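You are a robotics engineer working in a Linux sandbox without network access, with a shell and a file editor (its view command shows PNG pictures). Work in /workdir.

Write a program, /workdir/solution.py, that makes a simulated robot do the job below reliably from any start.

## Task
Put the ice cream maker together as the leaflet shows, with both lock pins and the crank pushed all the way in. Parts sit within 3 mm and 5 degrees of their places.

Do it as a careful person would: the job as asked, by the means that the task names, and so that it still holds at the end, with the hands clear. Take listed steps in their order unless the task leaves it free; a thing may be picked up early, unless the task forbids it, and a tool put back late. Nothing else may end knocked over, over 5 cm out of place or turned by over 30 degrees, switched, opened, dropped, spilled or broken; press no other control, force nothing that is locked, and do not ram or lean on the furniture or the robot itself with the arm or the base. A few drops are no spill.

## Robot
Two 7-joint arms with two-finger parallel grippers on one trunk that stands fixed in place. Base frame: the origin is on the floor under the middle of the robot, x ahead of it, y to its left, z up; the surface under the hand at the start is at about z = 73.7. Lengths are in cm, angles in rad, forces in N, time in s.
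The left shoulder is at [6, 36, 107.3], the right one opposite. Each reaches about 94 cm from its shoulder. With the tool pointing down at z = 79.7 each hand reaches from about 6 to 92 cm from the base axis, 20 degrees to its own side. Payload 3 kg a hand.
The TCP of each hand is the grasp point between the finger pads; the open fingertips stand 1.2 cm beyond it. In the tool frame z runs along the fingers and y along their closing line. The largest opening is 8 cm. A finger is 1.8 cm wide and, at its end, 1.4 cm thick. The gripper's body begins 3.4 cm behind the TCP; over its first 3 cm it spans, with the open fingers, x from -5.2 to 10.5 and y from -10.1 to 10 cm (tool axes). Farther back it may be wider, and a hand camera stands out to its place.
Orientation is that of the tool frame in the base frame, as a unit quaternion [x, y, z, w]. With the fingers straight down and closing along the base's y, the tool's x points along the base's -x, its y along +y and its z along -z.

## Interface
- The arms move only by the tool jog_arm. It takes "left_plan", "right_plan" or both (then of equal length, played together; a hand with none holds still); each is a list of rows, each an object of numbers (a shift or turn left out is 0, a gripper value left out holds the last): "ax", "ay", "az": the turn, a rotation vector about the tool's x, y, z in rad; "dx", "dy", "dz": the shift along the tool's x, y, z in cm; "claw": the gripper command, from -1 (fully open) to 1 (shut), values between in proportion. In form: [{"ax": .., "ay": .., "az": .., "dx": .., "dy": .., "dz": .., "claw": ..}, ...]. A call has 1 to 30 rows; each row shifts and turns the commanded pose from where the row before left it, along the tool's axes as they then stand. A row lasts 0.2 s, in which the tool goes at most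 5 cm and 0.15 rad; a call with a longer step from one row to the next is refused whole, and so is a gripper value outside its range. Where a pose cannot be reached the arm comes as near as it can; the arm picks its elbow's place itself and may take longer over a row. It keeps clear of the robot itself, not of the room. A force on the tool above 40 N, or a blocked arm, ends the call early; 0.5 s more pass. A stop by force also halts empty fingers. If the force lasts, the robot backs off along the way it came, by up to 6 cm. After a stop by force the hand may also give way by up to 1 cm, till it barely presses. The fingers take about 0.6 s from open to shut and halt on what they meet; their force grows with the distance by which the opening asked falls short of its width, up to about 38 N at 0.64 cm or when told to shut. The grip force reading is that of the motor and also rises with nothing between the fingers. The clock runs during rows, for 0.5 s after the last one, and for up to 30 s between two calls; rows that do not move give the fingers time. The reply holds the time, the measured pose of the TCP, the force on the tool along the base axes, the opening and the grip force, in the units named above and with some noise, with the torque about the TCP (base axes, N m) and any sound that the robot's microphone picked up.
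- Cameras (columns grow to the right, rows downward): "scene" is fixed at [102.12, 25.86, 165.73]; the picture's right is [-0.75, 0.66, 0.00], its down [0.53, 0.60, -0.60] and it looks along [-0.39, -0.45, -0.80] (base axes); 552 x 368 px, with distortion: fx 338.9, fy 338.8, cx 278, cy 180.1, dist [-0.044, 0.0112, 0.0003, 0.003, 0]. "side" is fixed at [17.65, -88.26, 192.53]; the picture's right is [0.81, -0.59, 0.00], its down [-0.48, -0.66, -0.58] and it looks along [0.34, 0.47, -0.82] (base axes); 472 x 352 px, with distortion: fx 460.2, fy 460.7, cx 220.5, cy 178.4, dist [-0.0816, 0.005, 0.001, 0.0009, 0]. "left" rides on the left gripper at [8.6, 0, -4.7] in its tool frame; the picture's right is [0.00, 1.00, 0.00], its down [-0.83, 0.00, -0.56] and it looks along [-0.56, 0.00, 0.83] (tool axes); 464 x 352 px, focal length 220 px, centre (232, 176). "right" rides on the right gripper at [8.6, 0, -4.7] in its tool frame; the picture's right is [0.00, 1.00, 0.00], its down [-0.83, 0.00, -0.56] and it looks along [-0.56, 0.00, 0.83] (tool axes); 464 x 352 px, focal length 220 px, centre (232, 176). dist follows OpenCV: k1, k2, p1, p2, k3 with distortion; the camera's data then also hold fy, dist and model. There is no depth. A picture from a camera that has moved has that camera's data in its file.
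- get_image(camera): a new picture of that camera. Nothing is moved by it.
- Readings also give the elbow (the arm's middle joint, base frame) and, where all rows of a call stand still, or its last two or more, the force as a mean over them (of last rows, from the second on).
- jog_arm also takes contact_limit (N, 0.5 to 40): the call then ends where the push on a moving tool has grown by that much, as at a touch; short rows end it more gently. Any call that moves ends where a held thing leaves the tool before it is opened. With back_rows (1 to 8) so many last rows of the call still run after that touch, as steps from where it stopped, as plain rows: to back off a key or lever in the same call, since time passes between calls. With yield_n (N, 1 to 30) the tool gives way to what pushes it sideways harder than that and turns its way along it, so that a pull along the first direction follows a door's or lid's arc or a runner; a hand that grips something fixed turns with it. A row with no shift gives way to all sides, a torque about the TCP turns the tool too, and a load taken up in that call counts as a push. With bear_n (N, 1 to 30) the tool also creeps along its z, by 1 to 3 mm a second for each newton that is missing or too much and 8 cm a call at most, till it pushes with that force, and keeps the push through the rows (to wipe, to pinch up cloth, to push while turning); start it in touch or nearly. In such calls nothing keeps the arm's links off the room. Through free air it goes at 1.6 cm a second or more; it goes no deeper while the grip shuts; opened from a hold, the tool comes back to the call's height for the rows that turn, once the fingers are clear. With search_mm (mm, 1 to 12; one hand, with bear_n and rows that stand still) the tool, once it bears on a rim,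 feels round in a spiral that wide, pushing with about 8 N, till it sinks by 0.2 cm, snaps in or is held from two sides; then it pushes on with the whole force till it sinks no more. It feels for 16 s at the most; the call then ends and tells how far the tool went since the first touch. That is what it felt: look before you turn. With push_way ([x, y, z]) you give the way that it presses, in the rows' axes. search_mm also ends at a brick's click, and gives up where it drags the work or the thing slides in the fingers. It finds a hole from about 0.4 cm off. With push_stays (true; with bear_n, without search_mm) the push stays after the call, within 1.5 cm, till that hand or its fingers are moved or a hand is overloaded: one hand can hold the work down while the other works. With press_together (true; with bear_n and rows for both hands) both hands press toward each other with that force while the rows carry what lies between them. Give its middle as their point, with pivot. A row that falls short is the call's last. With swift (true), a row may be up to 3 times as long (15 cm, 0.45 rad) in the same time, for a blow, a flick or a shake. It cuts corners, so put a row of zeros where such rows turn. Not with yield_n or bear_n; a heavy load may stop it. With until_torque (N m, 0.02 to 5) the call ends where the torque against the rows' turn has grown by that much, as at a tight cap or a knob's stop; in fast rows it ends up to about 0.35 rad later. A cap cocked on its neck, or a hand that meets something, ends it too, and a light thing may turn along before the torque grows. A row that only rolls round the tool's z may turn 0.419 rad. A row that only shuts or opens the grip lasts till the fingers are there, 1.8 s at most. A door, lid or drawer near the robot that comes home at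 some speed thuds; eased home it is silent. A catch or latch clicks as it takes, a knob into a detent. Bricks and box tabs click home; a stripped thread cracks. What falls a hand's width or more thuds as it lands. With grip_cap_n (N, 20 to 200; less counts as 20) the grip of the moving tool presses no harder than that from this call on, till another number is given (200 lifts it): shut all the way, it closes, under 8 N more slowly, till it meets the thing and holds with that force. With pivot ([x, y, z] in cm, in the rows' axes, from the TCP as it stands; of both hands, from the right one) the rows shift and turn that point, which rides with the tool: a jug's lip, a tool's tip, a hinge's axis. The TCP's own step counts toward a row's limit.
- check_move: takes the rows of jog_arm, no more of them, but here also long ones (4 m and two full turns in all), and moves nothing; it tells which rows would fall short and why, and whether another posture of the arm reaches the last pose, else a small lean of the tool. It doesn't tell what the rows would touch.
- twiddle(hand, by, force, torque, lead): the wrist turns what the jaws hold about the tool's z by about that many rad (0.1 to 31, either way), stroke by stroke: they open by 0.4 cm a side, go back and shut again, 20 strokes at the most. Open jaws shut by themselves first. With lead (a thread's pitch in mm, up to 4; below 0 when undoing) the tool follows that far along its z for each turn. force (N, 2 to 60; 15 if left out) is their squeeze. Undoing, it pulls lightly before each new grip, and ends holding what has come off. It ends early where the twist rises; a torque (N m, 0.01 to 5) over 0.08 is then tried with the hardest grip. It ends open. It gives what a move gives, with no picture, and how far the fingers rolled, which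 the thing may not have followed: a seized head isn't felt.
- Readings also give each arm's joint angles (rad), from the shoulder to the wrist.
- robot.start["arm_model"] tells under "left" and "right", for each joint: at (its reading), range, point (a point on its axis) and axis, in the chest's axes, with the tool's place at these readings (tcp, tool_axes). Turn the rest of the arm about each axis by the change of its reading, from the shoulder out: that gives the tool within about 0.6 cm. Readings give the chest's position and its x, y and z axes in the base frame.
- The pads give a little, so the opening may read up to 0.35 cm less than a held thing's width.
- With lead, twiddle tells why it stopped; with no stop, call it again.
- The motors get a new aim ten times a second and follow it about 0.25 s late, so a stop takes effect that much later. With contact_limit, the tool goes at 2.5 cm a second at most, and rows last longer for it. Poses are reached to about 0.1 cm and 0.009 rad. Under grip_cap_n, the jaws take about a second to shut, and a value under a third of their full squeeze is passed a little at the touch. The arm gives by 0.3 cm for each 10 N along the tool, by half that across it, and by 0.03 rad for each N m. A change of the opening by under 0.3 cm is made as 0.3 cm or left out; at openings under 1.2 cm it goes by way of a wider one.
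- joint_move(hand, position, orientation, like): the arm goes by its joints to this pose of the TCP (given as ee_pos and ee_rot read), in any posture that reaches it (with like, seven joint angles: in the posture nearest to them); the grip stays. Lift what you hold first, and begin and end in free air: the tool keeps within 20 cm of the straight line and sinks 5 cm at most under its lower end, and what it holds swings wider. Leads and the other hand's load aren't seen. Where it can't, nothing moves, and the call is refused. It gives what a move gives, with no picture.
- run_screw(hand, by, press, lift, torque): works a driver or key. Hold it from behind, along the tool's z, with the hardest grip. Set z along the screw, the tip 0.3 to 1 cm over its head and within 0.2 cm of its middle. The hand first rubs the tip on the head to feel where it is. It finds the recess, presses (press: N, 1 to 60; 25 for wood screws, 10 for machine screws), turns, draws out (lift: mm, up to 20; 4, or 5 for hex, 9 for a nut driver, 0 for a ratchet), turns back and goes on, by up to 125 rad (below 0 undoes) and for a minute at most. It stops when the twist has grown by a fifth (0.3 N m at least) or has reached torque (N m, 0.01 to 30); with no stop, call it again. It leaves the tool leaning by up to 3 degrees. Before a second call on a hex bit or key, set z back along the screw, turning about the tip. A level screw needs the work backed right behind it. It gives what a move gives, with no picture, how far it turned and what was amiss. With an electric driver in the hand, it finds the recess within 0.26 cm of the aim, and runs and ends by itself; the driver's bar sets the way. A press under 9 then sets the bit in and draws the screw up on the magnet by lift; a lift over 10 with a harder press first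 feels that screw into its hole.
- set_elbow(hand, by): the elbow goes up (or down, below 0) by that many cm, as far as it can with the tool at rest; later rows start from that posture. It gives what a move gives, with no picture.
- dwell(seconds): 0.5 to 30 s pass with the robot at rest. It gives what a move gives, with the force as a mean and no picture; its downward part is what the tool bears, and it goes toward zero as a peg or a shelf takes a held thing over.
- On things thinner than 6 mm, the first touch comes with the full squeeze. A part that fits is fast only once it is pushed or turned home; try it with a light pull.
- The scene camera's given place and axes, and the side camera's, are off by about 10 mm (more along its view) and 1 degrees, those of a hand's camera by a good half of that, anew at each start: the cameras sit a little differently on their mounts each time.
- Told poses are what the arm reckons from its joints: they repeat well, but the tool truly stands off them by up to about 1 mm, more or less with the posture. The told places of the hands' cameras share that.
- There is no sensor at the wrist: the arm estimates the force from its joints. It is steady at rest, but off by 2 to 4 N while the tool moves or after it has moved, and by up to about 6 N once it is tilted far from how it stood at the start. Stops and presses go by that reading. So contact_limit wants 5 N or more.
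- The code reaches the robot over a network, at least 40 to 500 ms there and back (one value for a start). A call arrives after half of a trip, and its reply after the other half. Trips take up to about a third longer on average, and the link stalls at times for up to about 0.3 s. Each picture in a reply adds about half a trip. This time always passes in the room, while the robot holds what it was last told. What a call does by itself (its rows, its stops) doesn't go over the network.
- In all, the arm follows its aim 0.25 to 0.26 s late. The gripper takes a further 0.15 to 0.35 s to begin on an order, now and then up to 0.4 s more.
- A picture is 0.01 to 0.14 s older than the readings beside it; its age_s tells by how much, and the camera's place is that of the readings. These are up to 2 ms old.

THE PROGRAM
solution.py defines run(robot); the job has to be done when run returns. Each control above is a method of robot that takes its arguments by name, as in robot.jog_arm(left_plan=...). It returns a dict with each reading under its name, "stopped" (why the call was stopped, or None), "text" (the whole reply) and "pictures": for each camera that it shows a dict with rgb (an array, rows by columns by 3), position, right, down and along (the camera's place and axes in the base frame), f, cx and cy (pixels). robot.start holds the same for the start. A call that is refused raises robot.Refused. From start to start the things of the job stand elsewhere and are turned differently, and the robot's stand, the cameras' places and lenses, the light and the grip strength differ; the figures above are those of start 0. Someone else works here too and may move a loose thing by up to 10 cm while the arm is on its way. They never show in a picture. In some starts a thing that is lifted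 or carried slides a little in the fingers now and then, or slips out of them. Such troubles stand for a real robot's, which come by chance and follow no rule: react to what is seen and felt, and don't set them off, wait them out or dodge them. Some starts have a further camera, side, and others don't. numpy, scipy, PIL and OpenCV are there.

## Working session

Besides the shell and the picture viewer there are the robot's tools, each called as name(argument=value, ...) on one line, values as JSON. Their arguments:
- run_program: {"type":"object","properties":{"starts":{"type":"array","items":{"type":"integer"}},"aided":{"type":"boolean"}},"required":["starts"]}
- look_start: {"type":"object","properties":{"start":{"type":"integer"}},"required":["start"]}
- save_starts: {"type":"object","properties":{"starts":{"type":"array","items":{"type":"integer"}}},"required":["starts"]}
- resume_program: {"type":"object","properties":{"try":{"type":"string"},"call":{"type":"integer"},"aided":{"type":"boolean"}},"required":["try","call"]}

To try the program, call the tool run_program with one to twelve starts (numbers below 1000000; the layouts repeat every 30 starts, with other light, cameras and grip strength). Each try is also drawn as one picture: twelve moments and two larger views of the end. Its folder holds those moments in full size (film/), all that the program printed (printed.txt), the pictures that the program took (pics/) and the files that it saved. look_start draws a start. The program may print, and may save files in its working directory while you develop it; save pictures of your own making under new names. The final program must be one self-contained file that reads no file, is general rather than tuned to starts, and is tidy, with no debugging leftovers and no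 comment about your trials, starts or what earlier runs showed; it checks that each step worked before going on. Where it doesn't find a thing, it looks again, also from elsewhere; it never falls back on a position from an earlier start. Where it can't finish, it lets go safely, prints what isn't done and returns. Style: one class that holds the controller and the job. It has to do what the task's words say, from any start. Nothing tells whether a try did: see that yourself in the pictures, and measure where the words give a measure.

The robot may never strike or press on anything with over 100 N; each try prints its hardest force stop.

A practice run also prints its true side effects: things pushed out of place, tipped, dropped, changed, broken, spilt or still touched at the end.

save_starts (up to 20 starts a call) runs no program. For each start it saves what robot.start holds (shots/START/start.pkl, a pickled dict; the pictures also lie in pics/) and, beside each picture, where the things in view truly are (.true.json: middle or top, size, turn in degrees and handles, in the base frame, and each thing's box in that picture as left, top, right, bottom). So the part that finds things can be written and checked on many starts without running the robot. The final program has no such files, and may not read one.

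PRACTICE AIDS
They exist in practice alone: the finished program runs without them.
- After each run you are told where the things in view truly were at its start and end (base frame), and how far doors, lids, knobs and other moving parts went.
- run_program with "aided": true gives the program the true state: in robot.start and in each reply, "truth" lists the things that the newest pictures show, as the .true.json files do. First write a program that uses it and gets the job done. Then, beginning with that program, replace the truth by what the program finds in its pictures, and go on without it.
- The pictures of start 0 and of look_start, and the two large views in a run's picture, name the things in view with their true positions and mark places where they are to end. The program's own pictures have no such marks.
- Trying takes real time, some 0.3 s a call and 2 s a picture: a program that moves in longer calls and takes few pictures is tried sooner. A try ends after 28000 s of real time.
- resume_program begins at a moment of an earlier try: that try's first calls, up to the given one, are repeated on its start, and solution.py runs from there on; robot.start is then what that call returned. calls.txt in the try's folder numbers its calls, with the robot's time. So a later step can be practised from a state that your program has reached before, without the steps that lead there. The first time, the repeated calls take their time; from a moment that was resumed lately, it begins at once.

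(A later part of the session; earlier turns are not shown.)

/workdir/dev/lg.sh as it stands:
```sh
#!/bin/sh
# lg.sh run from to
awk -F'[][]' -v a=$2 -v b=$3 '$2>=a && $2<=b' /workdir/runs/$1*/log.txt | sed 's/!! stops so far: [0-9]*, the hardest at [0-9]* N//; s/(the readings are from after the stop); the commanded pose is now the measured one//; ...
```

```bash
cd /workdir && sh dev/lg.sh 041_start310 215 362 190 | grep -E "held|refit|feel|grip|PRINT|SETDOWN|INSPECT|release|SLIDE|ATTEMPT"; sh dev/lg.sh 041_start310 342 351 420
```

```text
[215] . l lower_in>release>move 5 t 444.4 [62.69 8.17 93.16] F [ 1. 2. -0.] w 1.76 0.1 j 0.7 
[219] refit ok tub n=1 v=2 share 0.45 moved 0.04 err [-0.03 -0.03 -0.25] yaw 0.2 tilt 0.0/0
[219] refit ok dasher n=7 v=2 share 0.44 moved 0.12 err [-0.03 0.01 -0.02] yaw 89.7 tilt 0.3/0
[219] INSPECT dasher True [0.21 0.1 0.32] [0.03 0.12 0.21]
[219] ATTEMPT cover t=451.0
[223] refit ok cover n=1 v=2 share 0.60 moved 0.04 err [ 0.04 0. -0.06] yaw -142.0 tilt 0.3/0
[224] grip cover left [0. 0. 2.76] lean [ 0. -10. 0.] roll 35 strain 0.2
[227] refit ok cover n=1 v=1 share 0.56 moved 0.02 err [ 0.03 0.02 -0.07] yaw -142.1 tilt 0.3/0
[229] refit ok cover n=1 v=1 share 0.62 moved 0.03 err [ 0.02 0.04 -0.04] yaw -142.1 tilt 0.3/0
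[237] held cover n=1 v=1 share 0.53 moved 0.03 err [ 0.01 -0.01 0.02] yaw -142.1 tilt 0.3/0 inhand [ 0.48 -0.02 2.77] short 10.5 askew 0
[240] held cover n=1 v=1 share 0.56 moved 0.04 err [0. 0.02 0.03] yaw -142.6 tilt 0.1/0 inhand [ 0.51 -0. 2.74] short 10.2 askew 0
[242] held cover n=28 v=1 share 0.58 moved 0.00 err [ 0.03 0.01 -0.06] yaw -144.0 tilt 0.4/1 inhand [0.6 0.02 3.24] short 9.5 askew 0
[242] refit ok tub n=1 v=2 share 0.41 moved 0.07 err [-0.02 -0.09 -0.22] yaw 0.4 tilt 0.0/0
[244] held cover n=1 v=1 share 0.57 moved 0.03 err [0.07 0.01 0.02] yaw -144.0 tilt 0.1/0 inhand [ 0.6 -0.01 3.25] short 5.5 askew 0
[248] . l lower_in>feel 30 t 501.3 [62.88 8.35 89.09] F [0. 1. 0.] w 2.21 33.6 j 0.7 {'cl': 9} !! stopped in row 29 (left hand): the force on the tool changed by as much as was asked; the co
[248] release short 0.18
[249] . l lower_in>release>set_fingers 1 t 502.4 [62.87 8.35 89.09] F [0. 1. 0.] w 3.2 0.0 j 0.7 
[250] . l lower_in>release>move 4 t 503.9 [62.91 9.08 93.03] F [-0. 2. -1.] w 3.2 0.2 j 0.8 
[254] refit ok tub n=1 v=2 share 0.46 moved 0.16 err [-0.03 -0.08 -0.07] yaw 0.6 tilt 0.0/0
[254] refit ok cover n=2 v=2 share 0.67 moved 0.15 err [-0.06 -0. -0.05] yaw -143.4 tilt 0.9/0
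[254] INSPECT cover True [0.05 0.11 0.85] [0.03 0.12 0.05]
[254] ATTEMPT gear t=511.4
[258] refit ok gear n=1 v=2 share 0.52 moved 0.02 err [0.04 0.04 0. ] yaw 84.0 tilt 1.7/0
[259] grip gear left [0. 0. 1.54] lean [ -5. -10. 0.] roll 12 strain 0.3
[262] refit ok gear n=1 v=1 share 0.50 moved 0.04 err [0.07 0.05 0.01] yaw 83.9 tilt 1.7/0
[264] refit ok gear n=1 v=1 share 0.46 moved 0.08 err [ 0.02 0.1 -0. ] yaw 83.9 tilt 1.7/0
[270] held gear n=10 v=1 share 0.53 moved 0.19 err [-0.03 0.01 -0.04] yaw 84.1 tilt 0.4/0 inhand [0.28 0.03 1.46] short 7.9 askew 0
[273] held gear n=10 v=1 share 0.50 moved 0.17 err [-0.02 0.03 0.02] yaw 83.6 tilt 0.6/1 inhand [0.28 0.04 1.44] short 7.7 askew 1
[275] held gear n=10 v=1 share 0.49 moved 0.05 err [-0.03 0.01 -0.06] yaw 83.8 tilt 0.3/0 inhand [0.31 0.04 1.49] short 7.6 askew 0
[275] refit ok tub n=1 v=2 share 0.41 moved 0.07 err [ 0.03 -0.05 -0.03] yaw -0.2 tilt 0.0/0
[277] held gear n=10 v=1 share 0.48 moved 0.05 err [0.06 0.1 0.01] yaw 83.6 tilt 0.3/0 inhand [0.34 0.02 1.46] short 2.9 askew 0
[282] . l lower_in>feel 17 t 557.6 [62.85 8.13 89.76] F [-0. 2. 0.] w 4.16 33.6 j 0.7 {'cl': 9} !! stopped in row 16 (left hand): the force on the tool changed by as much as was asked; the c
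[282] release short -0.02
[283] . l lower_in>release>set_fingers 1 t 558.9 [62.85 8.13 89.76] F [-1. 1. -1.] w 5.15 0.1 j 0.7 
[284] . l lower_in>release>move 5 t 560.6 [62.42 8.93 93.65] F [ 1. 0. -1.] w 5.15 0.1 j 0.7 
[288] refit ok tub n=1 v=2 share 0.47 moved 0.08 err [-0.04 -0.09 -0.02] yaw 0.6 tilt 0.0/0
[288] refit ok gear n=2 v=2 share 0.50 moved 0.15 err [-0.14 0.05 0.11] yaw 85.8 tilt 0.1/0
[288] INSPECT gear True [0.11 0.05 0.14] [ 0.03 -0.05 0.11]
[288] ATTEMPT frame t=567.2
[293] refit ok frame n=1 v=2 share 0.61 moved 0.07 err [-0.03 0.04 -0.05] yaw -0.5 tilt 0.7/0
[294] grip frame right [0. 0. 3.4] lean [-7. -7. 0.] roll 82 strain 4.5
[297] refit ok frame n=1 v=1 share 0.66 moved 0.09 err [ 0.06 0.01 -0.06] yaw -0.8 tilt 0.6/0
[299] refit ok frame n=1 v=1 share 0.61 moved 0.07 err [ 0.06 0.06 -0.04] yaw -0.5 tilt 0.2/0
[305] held frame n=1 v=1 share 0.59 moved 0.11 err [ 0.09 -0.08 -0.06] yaw 0.5 tilt 1.6/1 inhand [-0.5 0.08 3.37] short 8.7 askew 2
[309] held frame n=29 v=1 share 0.59 moved 0.05 err [ 0.05 -0.04 -0.15] yaw 0.8 tilt 2.1/2 inhand [-0.91 -0.02 3.35] short 8.0 askew 8
[311] held frame n=1 v=1 share 0.42 moved 0.15 err [ 0.05 -0.01 -0.03] yaw -5.0 tilt 1.6/7 inhand [-1.05 -0.01 3.29] short 7.9 askew 2
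[311] refit ok tub n=1 v=2 share 0.33 moved 0.46 err [ 0.18 0.3 -0.07] yaw 1.0 tilt 0.0/0
[313] held frame n=1 v=1 share 0.39 moved 0.29 err [ 0.15 -0.08 -0.07] yaw -3.7 tilt 3.0/5 inhand [-1.31 0.02 3.16] short 3.3 askew 3
[317] . r lower_in>feel 19 t 618.2 [62.98 8.63 93.1 ] F [ 0. 1. -0.] w 4.1 34.3 j 0.4 {'cl': 9} !! stopped in row 7 (right hand): the force on the tool changed by as much as was asked; the c
[318] . r lower_in>feel_round 10 t 627.4 [62.78 7.94 92.43] F [ 1. -0. -2.] w 4.1 34.5 j 0.4 {'bear_n': 12, 'search_mm': 5, 'push_way': [-0.3649369985111464, 0.017946181440290976, 0.93085923
[318] PRINT frame: the frame does not go in
[326] refit ok tub n=1 v=2 share 0.34 moved 0.29 err [ 0.26 0.32 -0.28] yaw -3.2 tilt 0.0/0
[326] ATTEMPT frame t=644.2
[330] held frame n=1 v=1 share 0.41 moved 0.23 err [-0.03 -0.11 -0.12] yaw -2.1 tilt 4.4/8 inhand [-1.53 0.06 3.2 ] short 7.9 askew 4
[332] held frame n=1 v=1 share 0.66 moved 0.29 err [ 0.04 -0.03 -0.02] yaw -0.1 tilt 2.3/3 inhand [-1.5 0.29 3.01] short 7.8 askew 2
[332] refit ok tub n=1 v=2 share 0.37 moved 0.43 err [-0.08 0.07 -0.18] yaw -3.2 tilt 0.0/0
[334] held frame n=1 v=1 share 0.62 moved 0.16 err [-0.01 0.03 -0.08] yaw -0.3 tilt 1.0/1 inhand [-1.41 0.31 3.15] short 3.2 askew 1
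[341] . r lower_in>feel 19 t 666.1 [62.76 8.13 93.15] F [ 2. -1. -4.] w 4.1 33.9 j 0.3 {'cl': 9} !! stopped in row 6 (right hand): the force on the tool changed by as much as was asked; the 
[342] . r lower_in>feel_round 10 t 672.2 [62.68 8.05 91.83] F [ 0. -0. -2.] w 4.1 33.5 j 0.3 {'bear_n': 12, 'search_mm': 5, 'push_way': [-0.4468125062431325, 0.08796324043552094, 0.890292678
[342] PRINT frame: the frame does not go in
[345] PRINT frame: the right arm did not get where it should
[348] PRINT frame: the right arm did not get where it should
[351] PRINT frame: the right arm did not get where it should
[359] refit ok tub n=1 v=2 share 0.41 moved 0.19 err [ 0.05 -0.01 -0.27] yaw -0.8 tilt 0.0/0
[359] ATTEMPT frame t=700.2
[360] SETDOWN
[362] PRINT frame: the right arm did not get where it should
[342] . r lower_in>feel_round 10 t 672.2 [62.68 8.05 91.83] F [ 0. -0. -2.] w 4.1 33.5 j 0.3 {'bear_n': 12, 'search_mm': 5, 'push_way': [-0.4468125062431325, 0.08796324043552094, 0.8902926780541404]} !! right hand out of reach, approached as far as the arm can: row 7, 8, 9 (row 7: the arm is stretched; short by 0.0 cm and 0.0 rad) | the right tool went since the first touch: [-0.08, -0.07, -1.32] | stopped in row 10 
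[342] PRINT frame: the frame does not go in
[344] . l work>recover>move 1 t 674.8 [ 38.05 42.01 112.56] F [0. 1. 2.] w 5.15 0.0 j 0.0 
[345] . r work>recover>move 6 t 676.3 [62.5 7.91 95.7 ] F [ 3. 1. -5.] w 4.1 34.2 j 0.3 !! right hand out of reach, approached as far as the arm can: row 4 (row 4: the arm is stretched; short by 1.9 cm and 0.0 rad)
[345] PRINT frame: the right arm did not get where it should
[347] . l work>recover>move 1 t 678.9 [ 38.05 42.01 112.56] F [0. 1. 2.] w 5.15 0.1 j 0.0 
[348] . r work>recover>move 4 t 680.1 [62.42 7.78 96.98] F [ 3. 0. -4.] w 4.1 33.8 j 0.3 !! right hand out of reach, approached as far as the arm can: row 2 (row 2: the arm is stretched; short by 0.8 cm and 0.0 rad)
[348] PRINT frame: the right arm did not get where it should
[350] . l work>recover>move 1 t 682.7 [ 38.05 42.01 112.56] F [1. 1. 1.] w 5.15 0.1 j 0.0 
[351] . r work>recover>move 3 t 683.8 [62.18 7.65 98.27] F [-1. 2. -3.] w 4.1 34.3 j 0.3 !! right hand out of reach, approached as far as the arm can: row 2 (row 2: the arm is stretched; short by 0.8 cm and 0.0 rad)
[351] PRINT frame: the right arm did not get where it should
```

```bash
cd /workdir && sh dev/lg.sh 041_start320 225 290 190 | grep -E "held|refit|feel|grip|PRINT|SETDOWN|INSPECT|release|SLIDE|ATTEMPT"; echo; sh dev/lg.sh 041_start311 260 345 190 | grep -E "held|feel|grip|PRINT|SETDOWN|INSPECT|release|SLIDE|ATTEMPT|check"; sh dev/lg.sh 041_start311 322 328 420
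```

```text
[225] refit ok tub n=1 v=2 share 0.43 moved 0.06 err [-0.05 -0.07 -0.19] yaw 0.0 tilt 0.0/0
[225] refit ok gear n=2 v=2 share 0.52 moved 0.15 err [-0.09 -0.07 -0.04] yaw 54.9 tilt 0.3/0
[225] INSPECT gear True [0.13 0.11 0.25] [-0.09 0.05 0.13]
[225] ATTEMPT frame t=435.8
[230] refit ok frame n=1 v=2 share 0.47 moved 0.05 err [-0.01 -0.01 -0.12] yaw -0.2 tilt 2.3/2
[231] grip frame right [ 3.6 -0.29 4.62] lean [ 8. -36. 0.] roll 43 strain 12.1
[234] refit ok frame n=1 v=1 share 0.41 moved 0.01 err [-0. -0. -0.13] yaw -0.2 tilt 2.2/2
[236] refit ok frame n=1 v=1 share 0.39 moved 0.05 err [-0.01 0.04 -0.15] yaw -0.6 tilt 2.1/2
[242] held frame n=49 v=1 share 0.45 moved 0.69 err [ 0.42 0.08 -0.18] yaw -2.7 tilt 16.4/14 inhand [-3.56 1.63 4.87] short 9.0 askew 15
[242] SETDOWN
[245] held frame n=1 v=1 share 0.43 moved 0.16 err [ 0.03 0.01 -0.03] yaw -0.4 tilt 0.5/1 inhand [-3.57 1.58 4.72] short -7.1 askew 0
[247] . r set_down>feel 27 t 482.4 [84.43 -6.03 79.64] F [ 0. 1. -3.] w 1.88 28.8 j 0.7 {'cl': 7} !! stopped in row 24 (right hand): the force on the tool changed by as much as was asked; th
[247] release short -12.08
[248] . r set_down>release>set_fingers 1 t 483.6 [84.43 -6.01 79.65] F [ 2. 1. -1.] w 2.98 0.0 j 0.7 
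[249] . r set_down>release>move 5 t 485.3 [83.27 -6.99 83.4 ] F [ 0. 2. -1.] w 2.98 0.1 j 0.7 
[259] refit ok tub n=1 v=2 share 0.42 moved 0.14 err [ 0.08 -0.01 -0.18] yaw 0.1 tilt 0.0/0
[259] ATTEMPT frame t=509.0
[263] refit ok frame n=1 v=2 share 0.46 moved 0.32 err [-0.02 -0.06 -0.19] yaw 0.1 tilt 2.2/2
[264] grip frame right [0. 0. 3.4] lean [-11. -30. 0.] roll -87 strain 4.4
[267] refit ok frame n=1 v=1 share 0.32 moved 0.03 err [-0. -0.08 -0.2 ] yaw -0.6 tilt 2.1/2
[269] refit FAIL frame n=1 v=1 share 0.15 moved 0.36 err [ 0.22 0.19 -0.23] yaw 1.3 tilt 2.4/2
[269] PRINT frame: the frame is no longer where it was
[277] refit ok tub n=1 v=2 share 0.42 moved 0.04 err [ 0.07 -0.02 -0.14] yaw 0.0 tilt 0.0/0
[277] ATTEMPT frame t=546.9
[281] refit ok frame n=1 v=2 share 0.45 moved 0.10 err [ 0.04 -0.02 -0.24] yaw 0.1 tilt 2.4/2
[282] grip frame right [0. 0. 3.4] lean [-11. -31. 0.] roll -87 strain 4.5
[285] refit ok frame n=1 v=1 share 0.36 moved 0.10 err [ 0.05 -0.11 -0.24] yaw -0.7 tilt 2.3/2
[287] refit FAIL frame n=1 v=1 share 0.18 moved 0.55 err [ 0.52 0.16 -0.24] yaw 0.4 tilt 2.7/2
[287] PRINT frame: the frame is no longer where it was

[268] held frame n=50 v=1 share 0.51 moved 0.27 err [-0.12 0.08 0.59] yaw 0.7 tilt 9.7/8 inhand [-5.73 -1.21 4.66] short 9.6 askew 9
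[268] SETDOWN
[272] held frame n=1 v=1 share 0.47 moved 0.15 err [0.1 0.28 0.45] yaw 2.0 tilt 0.8/3 inhand [-5.82 -1.13 4.76] short -8.0 askew 1
[276] . r set_down>feel 27 t 596.9 [55.72 31.2 79.96] F [-1. 0. -2.] w 1.87 27.0 j 0.4 {'cl': 7} !! stopped in row 21 (right hand): the force on the tool changed by as much as was asked; the
[276] release short -12.19
[277] . r set_down>release>set_fingers 1 t 598.2 [55.74 31.26 80.04] F [-0. 0. 1.] w 2.87 0.0 j 0.4 
[278] . r set_down>release>move 5 t 600.1 [55.17 29.98 83.82] F [ 2. -0. -2.] w 2.87 0.1 j 0.4 
[286] ATTEMPT frame t=621.3
[291] grip frame right [6. 0.19 4.71] lean [14. -6. 0.] roll 57 strain 7.2
[302] held frame n=49 v=1 share 0.65 moved 0.08 err [-0.03 0.06 -0.06] yaw -0.7 tilt 6.5/3 inhand [5.83 0.77 4.76] short 8.8 askew 6
[302] SETDOWN
[303] . check_move ['right hand would fall short: row 8, 9 (row 8: the arm is stretched; short by 5.0 cm and 0.384 rad; another posture of the arm reaches the last pose)']
[303] PRINT frame: there is no place to put the frame down
[311] ATTEMPT frame t=673.6
[316] held frame n=1 v=1 share 0.52 moved 0.09 err [ 0.08 -0.12 -0.06] yaw -0.3 tilt 0.2/3 inhand [5.85 0.79 4.84] short 8.4 askew 0
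[318] held frame n=1 v=1 share 0.60 moved 0.05 err [ 0.02 -0. -0.06] yaw -0.6 tilt 1.0/3 inhand [5.9 0.79 4.83] short 7.3 askew 1
[320] held frame n=1 v=1 share 0.61 moved 0.20 err [-0.04 -0.02 -0. ] yaw -0.1 tilt 2.3/2 inhand [6.03 0.93 4.78] short 3.2 askew 2
[323] . r lower_in>feel 19 t 701.6 [67.07 8.33 92.23] F [ 0. 0. -1.] w 1.98 26.2 j 0.4 {'cl': 9} !! stopped in row 17 (right hand): the force on the tool changed by as much as was asked; the
[323] release short 0.19
[324] . r lower_in>release>set_fingers 1 t 703.1 [66.96 8.38 92.17] F [1. 1. 1.] w 2.96 0.0 j 0.4 
[325] . r lower_in>release>move 5 t 704.6 [67.16 8.58 93.71] F [-1. 2. -2.] w 2.96 0.2 j 0.4 !! right hand out of reach, approached as far as the arm can: row 3 (row 3: the arm is stretched;
[325] PRINT frame: the right arm did not get where it should
[328] PRINT frame: the right arm did not get where it should
[336] ATTEMPT frame t=727.3
[340] ATTEMPT pin 1 t=735.5
[345] grip pin 1 right [ 0. -1.5 0.62] lean [ 3. -11. 0.] roll -53 strain 0.2
[322] . r lower_in>settle>move 1 t 697.2 [67.04 8.36 94.94] F [ 0. -0. -5.] w 1.98 25.7 j 0.4 
[323] . r lower_in>feel 19 t 701.6 [67.07 8.33 92.23] F [ 0. 0. -1.] w 1.98 26.2 j 0.4 {'cl': 9} !! stopped in row 17 (right hand): the force on the tool changed by as much as was asked; the commanded pose now lies on the row's line, as far along as the tool got
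[323] release short 0.19
[324] . r lower_in>release>set_fingers 1 t 703.1 [66.96 8.38 92.17] F [1. 1. 1.] w 2.96 0.0 j 0.4 
[325] . r lower_in>release>move 5 t 704.6 [67.16 8.58 93.71] F [-1. 2. -2.] w 2.96 0.2 j 0.4 !! right hand out of reach, approached as far as the arm can: row 3 (row 3: the arm is stretched; short by 1.1 cm and 0.0 rad)
[325] PRINT frame: the right arm did not get where it should
[327] . l work>recover>move 1 t 707.6 [ 38.04 42.02 112.77] F [-2. 1. 0.] w 5.16 0.0 j -0.2 
[328] . r work>recover>move 3 t 708.9 [66.99 8.38 95.57] F [ 3. 0. -2.] w 2.96 0.0 j 0.4 !! right hand out of reach, approached as far as the arm can: row 2 (row 2: the arm is stretched; short by 1.0 cm and 0.0 rad)
[328] PRINT frame: the right arm did not get where it should
```

```bash
cd /workdir && wc -l src/*.py && sed -n 1,480p src/5_job.py
```

```text
   85 src/1_geometry.py
  128 src/2_shapes.py
  285 src/3_vision.py
  143 src/4_parts.py
  895 src/5_job.py
 1536 total


class Assembler:
    """Drives the two arms and does the leaflet's steps. A RuntimeError tells of a mishap to recover from."""

    def __init__(self, robot):
        self.robot = robot
        self.readings = robot.start
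        self.shoulders = {hand: np.add(robot.start["chest position"], robot.start["arm_model"][hand]["point"][0])
                          for hand in SIDE}
        self.corrections = dict.fromkeys(SIDE, SAME)  # each hand camera's true pose against its told one
        self.table = 74.0                             # the height of the top, roughly until it is measured
        self.poses = {}                               # where each thing was last seen or put
        self.clutter = np.zeros((0, 3))               # points of things without a model, such as the leaflet
        self.ground = np.zeros((0, 2))                # spots that are sure to lie on the table
        self.racks = np.zeros((0, 3))                 # where the trays have rests for parts
        self.held = None                              # the part in a hand, with its pose in the tool frame
        self.backing = None                           # the pose of the hand that backs the tub
        self.drawn = []                               # trays that were drawn nearer, which may be done once
        self.done = []

    # ------------------------------------------------------------ moving

    def tool(self, hand):
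        pose = shift(*self.readings[f"{hand}_ee_pos"])
        pose[:3, :3] = Rotation.from_quat(self.readings[f"{hand}_ee_rot"]).as_matrix()
        return pose

    def opening(self, hand):
        return self.readings[f"{hand}_grip_width"]

    def force(self, hand):
        return np.array(self.readings[f"{hand}_wrist_force"])

    def posture(self, hand, tools):
        """The tool's lean as a rotation vector, its yaw, its roll from the middle of its range, and the wrist."""
        axis, place = tools[..., :3, 2], tools[..., :3, 3]
        lean = unit(np.cross(axis, UP)) * np.arctan2(norm(axis[..., :2], axis=-1), -axis[..., 2])[..., None]
        middle = heading(np.moveaxis(place - self.shoulders[hand], -1, 0)) - 45 * SIDE[hand]
        roll = wrap(heading([tools[..., 1, 1] - tools[..., 0, 0], -tools[..., 1, 0] - tools[..., 0, 1]]) - middle)
        flange = place - 20.7 * axis
        wrist = flange + 8.8 * unit(np.cross(np.cross(axis, self.shoulders[hand] - flange), axis))
        return lean, middle + roll, roll, wrist

    def line(self, hand, start, end, shares):
        """Poses on the straight way between two, rolling the way round that the wrist can go."""
        (lean, lean_end), (yaw, yaw_end), *_ = self.posture(hand, np.array([start, end]))
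        return [shift(*(start + k * (end - start))[:3, 3]) @ turn(lean + k * (lean_end - lean))
                @ pointing(yaw + k * (yaw_end - yaw)) for k in shares]

    def rows(self, hand, path):
        steps = [inv(a) @ b for a, b in zip([self.tool(hand), *path], path)]
        return [dict(zip(("dx", "dy", "dz", "ax", "ay", "az"), map(float, [*s[:3, 3], *rotvec(s)]))) for s in steps]

    def play(self, hand, rows, **options):
        """Runs rows; tells whether a touch that was asked for ended them."""
        for first in range(0, len(rows), 30):
            self.readings = self.robot.jog_arm(**{f"{hand}_plan": rows[first:first + 30]}, **options)
            if self.held and self.opening(self.held.hand) < self.held.width / 2:
                raise RuntimeError(f"the {self.held.name} slipped out of the fingers")
            if self.readings["stopped"]:
                if "contact_limit" in options:
                    return True
                raise RuntimeError(f"the {hand} arm was stopped: {self.readings['stopped']}")
        return False

    def move(self, hand, *targets, pace=4.5):
        """Goes through the targets in eased straight legs, at most pace cm a row."""
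        path, start = [], self.tool(hand)
        for end in targets:
            lean, yaw, *_ = self.posture(hand, np.array([start, end]))
            swing = norm(lean[1] - lean[0]) + np.radians(abs(yaw[1] - yaw[0]))
            count = int(1.5 * max(norm((end - start)[:3, 3]) / pace, swing / 0.14)) + 1
            shares = np.arange(1, count + 1) / count
            path += self.line(hand, start, end, shares ** 2 * (3 - 2 * shares))
            start = end
        self.play(hand, self.rows(hand, path))
        if norm((self.tool(hand) - start)[:3, 3]) > 1.5:
            raise RuntimeError(f"the {hand} arm did not get where it should")

    def settle(self, hand, target):
        """Goes to a pose nearby and takes out the error of place that the joints' play leaves."""
        self.move(hand, target, pace=1)
        for _ in range(2):
            error = (target - self.tool(hand))[:3, 3]
            if norm(error) > 0.07:
                self.play(hand, self.rows(hand, [shift(*error) @ self.tool(hand)]))

    def feel(self, hand, way, limit, pace=0.3):
        """Goes straight by the vector way till the push has grown by limit; tells whether it has."""
        count = int(norm(way) / pace) + 1
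        path = [shift(*way * k / count) @ self.tool(hand) for k in range(1, count + 1)]
        return self.play(hand, self.rows(hand, path), contact_limit=limit)

    def creep(self, hand, target):
        """Goes to the place of a pose nearby, ever more slowly; tells whether it met something."""
        way = (target - self.tool(hand))[:3, 3]
        path = [shift(*way * (1 - k ** 2)) @ self.tool(hand) for k in np.linspace(0.93, 0, 15)]
        return self.play(hand, self.rows(hand, path), contact_limit=7)

    def feel_round(self, hand, way, force):
        """Bears along the direction way and circles, so that the held part sinks into a hole nearby."""
        self.readings = self.robot.jog_arm(**{f"{hand}_plan": [{"dz": 0.0}] * 10}, bear_n=force, search_mm=5,
                                           push_way=(way @ self.tool(hand)[:3, :3]).tolist())

    def raised(self, hand, tool):
        """The pose, lifted till the hand and its load pass over all the parts."""
        points = [HAND_CORNERS, [1.5 * UP]]
        if self.held and self.held.hand == hand:
            points.append(transform(self.held.pose, SHAPES[kind_of(self.held.name)].cloud))
        lowest = transform(tool, np.concatenate(points))[:, 2].min()
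        return shift(z=max(0, self.table + FREE_HEIGHT - lowest)) @ tool

    def travel(self, hand, target):
        """Goes up, over and down to a pose; beside the other hand the tool does not turn."""
        way, end = [self.raised(hand, self.tool(hand))], self.raised(hand, target)
        leaving, nearing = (norm((pose - self.tool(OTHER[hand]))[:2, 3]) < 22 for pose in (way[0], end))
        if leaving:
            way.append(shift(y=22 * SIDE[hand]) @ way[0])
        if nearing:
            way.append(shift(*(way[-1] - end)[:2, 3]) @ end)
        self.move(hand, *way, end, target, pace=3.5 if self.held else 4.8)

    def park(self, hand):
        """Takes a hand out of the other's way; a load stays over the table."""
        rest, loaded = shift(38, 42 * SIDE[hand], self.table + 38) @ DOWN, self.held and self.held.hand == hand
        if loaded:
            reach = (self.middle(TRAY[hand]) - self.shoulders[hand])[:2] + [0, 5 * SIDE[hand]]
            spot = self.shoulders[hand][:2] + unit(reach) * min(norm(reach), 68)
            rest = self.raised(hand, shift(*spot) @ pointing(self.posture(hand, self.tool(hand))[1]))
        if norm((self.tool(hand) - rest)[:3, 3]) > 3:
            self.travel(hand, rest)
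            if not loaded:
                self.unwind(hand)

    def unwind(self, hand):
        """Takes out the twist that the upper arm gathers over many moves, before it runs a joint into its stop."""
        if abs(self.readings[f"{hand}_joint angles"][2]) > 0.4:
            with suppress(self.robot.Refused):
                self.readings = self.robot.joint_move(
                    hand=hand, position=self.readings[f"{hand}_ee_pos"], orientation=self.readings[f"{hand}_ee_rot"],
                    like=self.robot.start[f"{hand}_joint angles"])

    def set_fingers(self, hand, opening):
        self.play(hand, [{"claw": float(np.clip(1 - opening / 4, -1, 1))}])

    # ------------------------------------------------------------ choosing poses

    def cloud(self, name, pose=None):
        return transform(self.poses[name] if pose is None else pose, SHAPES[kind_of(name)].cloud)

    def obstacles(self, *left_out):
        return np.concatenate([self.clutter] + [self.cloud(name) for name in self.poses if name not in left_out])

    def strain(self, hand, tools):
        """What each pose costs the arm in stretch, roll and lean; infinite beyond its reach."""
        lean, _, roll, wrist = self.posture(hand, np.array(tools))
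        stretch = norm(wrist - self.shoulders[hand], axis=-1)
        cost = ((stretch - 63).clip(0) / 4) ** 3 + (roll / 115) ** 4 + (norm(lean, axis=-1) / 0.55) ** 2
        return np.where((stretch < 71.85) & (abs(roll) < 152), cost, np.inf)

    def crowding(self, hand, tool, opening, others, own=np.zeros((0, 3))):
        """What a pose costs for want of room; infinite where hand or forearm would touch. The fingers may touch own."""
        everything = np.concatenate([others, own])
        everything = everything[norm(everything - tool[:3, 3], axis=1) < 45]
        wrist = self.posture(hand, tool)[3]
        along = unit(self.shoulders[hand] - wrist)
        forearm = norm(everything - wrist - ((everything - wrist) @ along).clip(0)[:, None] * along, axis=1)
        near = transform(inv(tool), others[norm(others - tool[:3, 3], axis=1) < 10])
        near[:, 1] = abs(near[:, 1]) - opening / 2 - FINGER_FLARE * (-0.3 - near[:, 2]).clip(0)
        room = min(box_distance(HAND_BOXES, transform(inv(tool), everything)) - 0.3,
                   box_distance(FINGER_BOX, near) - 0.05,
                   transform(tool, HAND_CORNERS)[:, 2].min() - self.table - 0.9,
                   forearm.min(initial=99) - 7)
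        return 0.6 / (room + 0.25) if room > 0 else np.inf

    def rate(self, hand, tools, *room):
        return np.array([cost + self.crowding(hand, tool, *room) if cost < np.inf else cost
                         for tool, cost in zip(tools, self.strain(hand, tools))])

    def reachable(self, hand, *targets):
        """Asks the arm whether it can travel to the first target and go on through the others."""
        start, end = self.raised(hand, self.tool(hand)), self.raised(hand, targets[0])
        rows = self.rows(hand, self.line(hand, start, end, np.linspace(0.1, 1, 8)) + list(targets))
        return "fall short" not in self.robot.check_move(**{f"{hand}_plan": rows})["text"]

    def cheapest(self, hand, tools, costs):
        """The number of the cheapest pose, or row of poses, that the arm says it reaches, or None."""
        return next((i for i in np.argsort(costs)[:10]
                     if costs[i] < np.inf and self.reachable(hand, *np.reshape(tools[i], (-1, 4, 4)))), None)

    def brace_costs(self, name, tool):
        """What each way to back the tub costs while the hand that pushes stands at tool."""
        job = STEPS[name]
        others = np.concatenate([self.obstacles("tub", name), transform(tool, HAND_CLOUD)])
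        return self.rate(OTHER[job.hand], self.poses["tub"] @ job.braces, 0, others, self.cloud("tub"))

    def seatings(self, name, hand, in_hand, width):
        """The poses that the part may take in the tub, the tool's pose for each, and its cost."""
        job, tub, others = STEPS[name], self.poses["tub"], self.obstacles(name)
        seats = [job.seat @ turn(job.way * np.radians(angle)) for angle in job.turns]
        tools = tub @ seats @ inv(in_hand)
        costs = np.concatenate([self.rate(hand, [tool], width + 0.8, others, self.cloud(name, tub @ seat))
                                for seat, tool in zip(seats, tools)])
        if name == "frame":
            # The wrong way round, the brackets only hold the frame for a new grip.
            costs[1] += FETCH - 10
        if job.braces:
            costs += [self.brace_costs(name, tool).min() if cost < np.inf and hand == job.hand else np.inf
                      for tool, cost in zip(tools, costs)]
        return seats, tools, costs

    def seat_costs(self, name, hand):
        """What each grip costs at the seat; where it does not serve there, what a fetch costs."""
        return np.array([min(FETCH, grip.cost + self.seatings(name, hand, inv(grip.pose), grip.width)[2].min())
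                         if grip.cost < FETCH else grip.cost for grip in GRIPS[kind_of(name)]])

    def grip_costs(self, name, hand, pose, more=np.zeros((0, 3))):
        """What each grip costs on a part at a pose; infinite where a fingertip would go under what the part lies on."""
        others, own, costs = np.concatenate([self.obstacles(name), more]), self.cloud(name, pose), []
        for grip in GRIPS[kind_of(name)]:
            tool = pose @ grip.pose
            lowest = tool[2, 3] - abs(tool[2, :3]) @ (0.9, grip.opening / 2 + 1.3, 1.2)
            costs.extend(self.rate(hand, [tool], grip.opening, others, own)
                         if lowest > min(own[:, 2].min(), self.table + TRAY_FLOOR) - 0.25 else [np.inf])
        return np.array(costs)

    def choose_grip(self, name, hand):
        """The grip that serves best both where the part lies and at its seat, or None."""
        choices, pose = GRIPS[kind_of(name)], self.poses[name]
        costs = self.grip_costs(name, hand, pose) + self.seat_costs(name, hand)
        best = self.cheapest(hand, [pose @ grip.pose for grip in choices], costs)
        return None if best is None else choices[best]

    def free_places(self, name):
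        """Poses in which a part can lie on a tray or between the trays, clear of everything."""
        taken, racks = cKDTree(self.obstacles(name)), cKDTree(self.racks[:, :2])
        dice = np.random.default_rng(0)
        spots = dice.uniform(self.ground.min(0), self.ground.max(0), (2000, 2))
        spots = spots[(inside(self.ground, spots) > 6) & (norm(spots - self.poses["tub"][:2, 3], axis=1) > 12)]
        on_tray = np.any([inside(self.cloud(tray), spots) > 0 for tray in TRAY.values()], axis=0)
        for spot, (rest, _) in product(np.c_[spots, self.table + TRAY_FLOOR * on_tray], RESTS[kind_of(name)]):
            pose = shift(*spot) @ rz(dice.uniform(0, 360)) @ rest
            points = self.cloud(name, pose)[::3]
            if taken.query(points)[0].min() > 1.5 and racks.query(points[:, :2])[0].min() > 2.5:
                yield pose

    # ------------------------------------------------------------ looking

    def picture(self, hand):
        picture = self.robot.get_image(camera=hand)["pictures"][hand]
        return make_view(picture, self.tool(hand), self.opening(hand), self.corrections[hand])

    def middle(self, name):
        return transform(self.poses[name], SHAPES[kind_of(name)].middle)

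    def screens(self, *left_out):
        """The triangles of the parts that stand about and may hide others."""
        return [transform(pose, SHAPES[kind_of(name)].triangles) for name, pose in self.poses.items()
                if name not in (*left_out, *TRAY.values(), self.held and self.held.name)]

    def look_at(self, hand, point, distance=26):
        """Two pictures of a point from the left and the right of the arm's line to it."""
        self.park(OTHER[hand])
        views, bearing = [], heading(point - self.shoulders[hand])
        for aside in (-25, 25):
            tools = [self.raised(hand, looking(point, bearing + aside, slant, distance * farther))
                     for slant, farther in ((25, 1), (35, 1), (42, 1.15), (48, 1.4), (55, 1.8))]
            self.travel(hand, tools[np.argmin(self.strain(hand, tools) + np.arange(5))])
            views.append(self.picture(hand))
        return views

    def refit(self, name, views, spread, starts=None, sure=False):
        """Fits a thing from its last pose or from given ones, and keeps the result if the views confirm it."""
        shape, screens = SHAPES[kind_of(name)], self.screens(name)
        if name == "tub":
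            spread = (*spread[:3], 0, 0, spread[5])
            if "frame" in self.done:
                shape, screens = SHAPES["framed tub"], self.screens("tub", "frame")
        fits = []
        for start in [self.poses[name]] if starts is None else starts:
            middle = transform(start, shape.middle)
            coarse = [shrunk(view, shape.grain * view.f / norm(view.pose[:3, 3] - middle)) for view in views]
            fits.append(fit(shape, start, coarse, shift(*middle), spread, screens, 7 if len(views) < 3 else 5))
        pose, share = max(fits, key=lambda result: result[1], default=(None, 0))
        confirmed = share > SURE[kind_of(name)] * (1 if sure else 0.8)
        if confirmed:
            self.place(name, pose)
        return confirmed

    def place(self, name, pose):
        """Notes a thing's pose; the tub stands level, and what sits in it goes with it."""
        if name == "tub":
            pose = shift(*transform(pose, 12 * UP) - 12 * UP) @ rz(heading(pose[:, 0]))
            for part in self.riders():
                self.poses[part] = pose @ inv(self.poses["tub"]) @ self.poses[part]
        self.poses[name] = pose

    def riders(self):
        return [name for name in STEPS if name in self.poses and self.seat_error(name)[1] < 1.5]

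    def seat_guesses(self, name):
        """Poses that a part may have in its seat or on its way in."""
        job = STEPS[name]
        angles = {"dasher": range(0, 90, 15), "frame": HALVES, "crank": range(0, 360, 6)}.get(name, [0])
        return [self.poses["tub"] @ job.seat @ shift(*-job.way * short) @ turn(job.way * np.radians(angle))
                for short, angle in product(np.linspace(0, 0.85 * job.run, 6) if job.braces else [0], angles)]

    def seek(self, name, views, low=(35, -80), high=(105, 80), sure=False):
        """Searches a patch of the table for a thing; one that was seen before may have fallen over or into its seat."""
        kind = kind_of(name)
        floor = self.table + (0 if kind in ("tub", "tray") else 0.45)
        rivals = [other for other in self.poses if other != name and (kind_of(other) == "tray") == (kind == "tray")]
        taken = cKDTree(np.concatenate([np.zeros((1, 3)), *map(self.cloud, rivals)]))
        starts = [pose for rest, period in RESTS[kind][:None if name in self.poses else 1]
                  for pose in search(SHAPES[kind], shift(z=floor) @ rest, period, views, low, high, 6)
                  if np.mean(taken.query(self.cloud(name, pose))[0] < 0.8) < 0.4
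                  and not ("tub" in rivals and norm((pose - self.poses["tub"])[:2, 3]) < 7.5)]
        if name in STEPS and name in self.poses:
            starts += self.seat_guesses(name)
        return self.refit(name, views, (0.5, 0.5, 0.5, 4, 4, 5), starts, sure)

    def face_label(self, views, before):
        """Turns the tub's pose end for end if its label, or else its pose before, speaks for that."""
        tub = self.poses["tub"]
        evidence = sum(label_evidence(view, tub) - label_evidence(view, tub @ rz(180)) for view in views)
        if evidence + 2 * tub[:3, 0] @ before[:3, 0] < 0:
            self.place("tub", tub @ rz(180))

    def locate(self, name, hand):
        """Looks for a thing where it was, then around there, then all over the table."""
        before, spread = self.poses[name], (0.5, 0.5, 0.25, 3, 3, 4)
        views = self.look_at(hand, self.middle(name), 30 if name == "tub" else 25)
        if self.refit(name, views, spread, sure=True):
            return
        if not self.seek(name, views, self.middle(name)[:2] - 15, self.middle(name)[:2] + 15, sure=True):
            for eye, place in (("left", "tray 1"), ("left", "tub"), ("right", "tub"), ("right", "tray 2")):
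                views += self.look_at(eye, self.middle(place), 42)
            if not self.seek(name, views):
                raise RuntimeError(f"the {name} is nowhere to be seen")
        if name == "tub":
            self.face_label(views, before)
        if not self.refit(name, self.look_at(hand, self.middle(name)), spread, sure=name in self.riders()):
            raise RuntimeError(f"a closer look does not confirm the {name}")

    def survey(self):
        """Calibrates both hand cameras on a round of views, and finds the table and all things in them."""
        views, spots = [], []
        for hand, side in SIDE.items():
            self.park(OTHER[hand])
            self.set_fingers(hand, 8)
            own = []
            for x, y, yaw, slant, distance, roll in ((66, 48, 15, 25, 46, 0), (70, 26, 50, 40, 48, -10),
                                                     (68, 24, -10, 10, 41, 0), (68, 14, -45, 17, 43, 65),
                                                     (72, 14, -75, 42, 50, 10), (74, 14, -15, 52, 47, -15),
                                                     (74, 2, -20, 36, 48, 15)):
                self.travel(hand, looking((x, y * side, self.table), yaw * side, slant, distance, roll * side))
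                own.append(self.picture(hand))
            self.corrections[hand], seen = calibrate(own)
            for view in own:
                view.pose = view.told @ self.corrections[hand]
            views += own
            spots.extend(seen)
        spots, levels = np.array(spots), self.table + np.arange(-5, 5, 0.05)
        votes = sum(np.exp(-((spots[:, 2:] - levels - floor) / 0.2) ** 2).sum(0) for floor in (0, TRAY_FLOOR))
        self.table = levels[votes.argmax()]
        for name in ("tub", "tray 1", "tray 2", "can", "dasher", "cover", "gear", "frame", "crank", "pin 1", "pin 2"):
            if not self.seek(name, views, sure=True):
                for hand, side in SIDE.items():
                    views += self.look_at(hand, np.array([72, 32 * side, self.table]), 40)
                if not self.seek(name, views):
                    raise RuntimeError(f"the {name} is nowhere to be seen")
            self.table = self.poses["tub"][2, 3]
        self.face_label(views, 0 * SAME)
        if self.poses["tray 1"][1, 3] < self.poses["tray 2"][1, 3]:
            self.poses["tray 1"], self.poses["tray 2"] = self.poses["tray 2"], self.poses["tray 1"]
        self.ground = np.concatenate([self.cloud(tray) for tray in TRAY.values()])[:, :2]
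        self.racks = np.concatenate([self.cloud(name) for name in ("dasher", "pin 1", "pin 2", "crank")])
        spots = spots[abs(spots[:, 2] - self.table - 20) < 17]
        spots = spots[cKDTree(self.obstacles("tray 1", "tray 2")).query(spots)[0] > 6]
        spots = spots[cKDTree(spots).query(spots, [12])[0][:, 0] < 3]
        if len(spots) > 1:
            groups = fclusterdata(spots, 7, "distance")
            self.clutter = spots[groups == np.bincount(groups).argmax()]

    def see_held(self):
        """Measures how the held part sits in the fingers; gives the picture, with the part as a blind spot."""
        held, view = self.held, self.picture(self.held.hand)
        shape = SHAPES[kind_of(held.name)]

        def best_fit(starts, factors=(1,)):
            fits = [(view.tool @ start, 0) for start in starts]
            for factor in factors:
                spread = np.multiply((0.2, 0.1, 0.25, 1.5, 3, 2), factor ** 0.7)
                least = 0.93 * max(share for _, share in fits) * (factor == 1)
                fits = [fit(shape, pose, [shrunk(view, factor)], view.tool, spread)
                        for pose, share in fits if share >= least]
            return max(fits, key=lambda result: result[1])

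        pose, share = best_fit([held.pose])
        rival, rolled = (pose, share), held.name == "frame" and abs(self.opening(held.hand) - held.gap) > 0.12
        if shape.radius < 3.5:
            # A wide search for the tilt of a small part would go astray.
            rival = best_fit([shift(x, 0, z) @ held.pose for x, z in product((-0.3, 0, 0.3), (-0.2, 0.2, 0.5))])
        elif share < 0.85 * held.share or rolled:
            turns = [*map(ry, range(-20, 21, 10)), *map(rx, (-24, -16, -8, 8, 16, 24) * rolled)]
            rival = best_fit([shift(z=z) @ turned @ held.pose for z, turned in product((-0.2, 0.4), turns)], (4, 2, 1))
        if rival[1] > share * max(1.1, 1 + 1.6 * norm(rotvec(inv(pose) @ rival[0]))):
            pose, share = rival
        held.pose, held.share, held.gap = inv(view.tool) @ pose, share, self.opening(held.hand)
        view.blind = np.concatenate([view.blind, transform(pose, shape.triangles)])
        return view

    # ------------------------------------------------------------ the tub's place

    def station_costs(self, tubs):
        """What the steps still to do cost the arms with the tub at each of these poses."""
        def best(hand, tools):
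            return self.strain(hand, tubs[:, None] @ np.array(tools)).min(1).clip(0, 50)

        # The right hand works before the label, which must therefore not face the left arm.
        facing = wrap(heading(tubs[:, :2, 1].T) - heading((tubs[:, :3, 3] - self.shoulders["left"]).T))
        handle = STEPS["crank"].seat @ shift(5, 0, -7.5)
        costs = [((58 - abs(facing)).clip(0) / 6) ** 2,
                 best("right", [handle @ rx(swing) @ pointing(180, 20) for swing in (0, 25)])]
        for name, job in STEPS.items():
            if name not in self.done and job.braces:
                grip = pointing(90, 20) if name != "crank" else shift(y=-1.75) @ pointing(90, 20)
                costs += [best(job.hand, [shift(*-job.way * back) @ job.seat @ grip]) for back in (0, job.run + 1)]
                costs.append(best(OTHER[job.hand], job.braces))
                if name not in self.riders():
                    costs.append(3 * (21 - norm((tubs - self.poses[name])[:, :2, 3], axis=1)).clip(0))
            elif name not in self.done:
                costs.append(best(job.hand, [shift(z=28) @ pointing(a, p) for a, p in product((0, 180), (-15, 0, 15))]))
        return np.transpose(costs)

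    def choose_station(self):
        """A free place and a turn for the tub where both arms work best, with a free straight way to it."""
        here = self.poses["tub"][:2, 3]
        spots = here + np.array(list(product(np.arange(-30, 12, 1.5), np.arange(-21, 22, 1.5))))
        low = cKDTree(self.obstacles("tub", *self.done)[:, :2])
        way = np.min([low.query(here + k * (spots - here))[0] for k in np.linspace(0, 1, 12)], axis=0)
        free = (inside(self.ground, spots) > 5.5) & (low.query(spots)[0] > 8.5)
        free &= way >= min(7.8, low.query(here)[0] - 0.1)
        for name in STEPS:
            if name not in self.done:
                free &= norm(spots - self.poses[name][:2, 3], axis=1) > 18
        tubs = np.array([shift(*spot, self.table) @ rz(yaw)
                         for spot, yaw in product([here, *spots[free]], range(-110, 31, 10))])
        return tubs[np.argmin(self.station_costs(tubs).sum(1) + 0.05 * norm(tubs[:, :2, 3] - here, axis=1))]

    def slide_tub(self, goal):
        """Slides and turns the tub toward a pose, as far as one hold goes; tells whether there was a hold."""
        def way(grip, part):
            tub = self.poses["tub"]
            angle = wrap(heading(goal[:, 0]) - heading(tub[:, 0])) * part
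            return [shift(*k * (goal - tub)[:2, 3]) @ tub @ rz(k * angle) @ grip.pose for k in np.linspace(0, 1, 7)]

        riders, options = self.riders(), []
        own, others, bystanders = self.cloud("tub"), self.obstacles("tub"), self.obstacles("tub", *riders)
        holds = [] if "frame" in riders else GRIPS["tub"]
        if riders:
            holds = holds + GRIPS["pinned bracket" if "pin 2" in riders else "bracket"]
        for hand, grip, part in product(SIDE, holds, (1, 0.5, 0)):
            tools = way(grip, part)
            cost = self.strain(hand, tools).max() + 20 * (1 - part) + grip.pose[2, 3]
            if cost < np.inf:
                cost += max(self.crowding(hand, tools[0], grip.opening, others, own),
                            *(self.crowding(hand, tool, grip.opening, bystanders) for tool in tools))
                options.append((cost, hand, grip, part))
        for cost, hand, grip, part in sorted(options, key=lambda option: option[0])[:12]:
            self.park(OTHER[hand])
            if cost < np.inf and self.reachable(hand, *way(grip, part)):
                break
        else:
            return False
        self.take_hold("tub", hand, grip)
        tools = way(grip, part)
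        path = [pose for a, b in zip(tools, tools[1:]) for pose in self.line(hand, a, b, np.linspace(0.2, 1, 5))]
        try:
```

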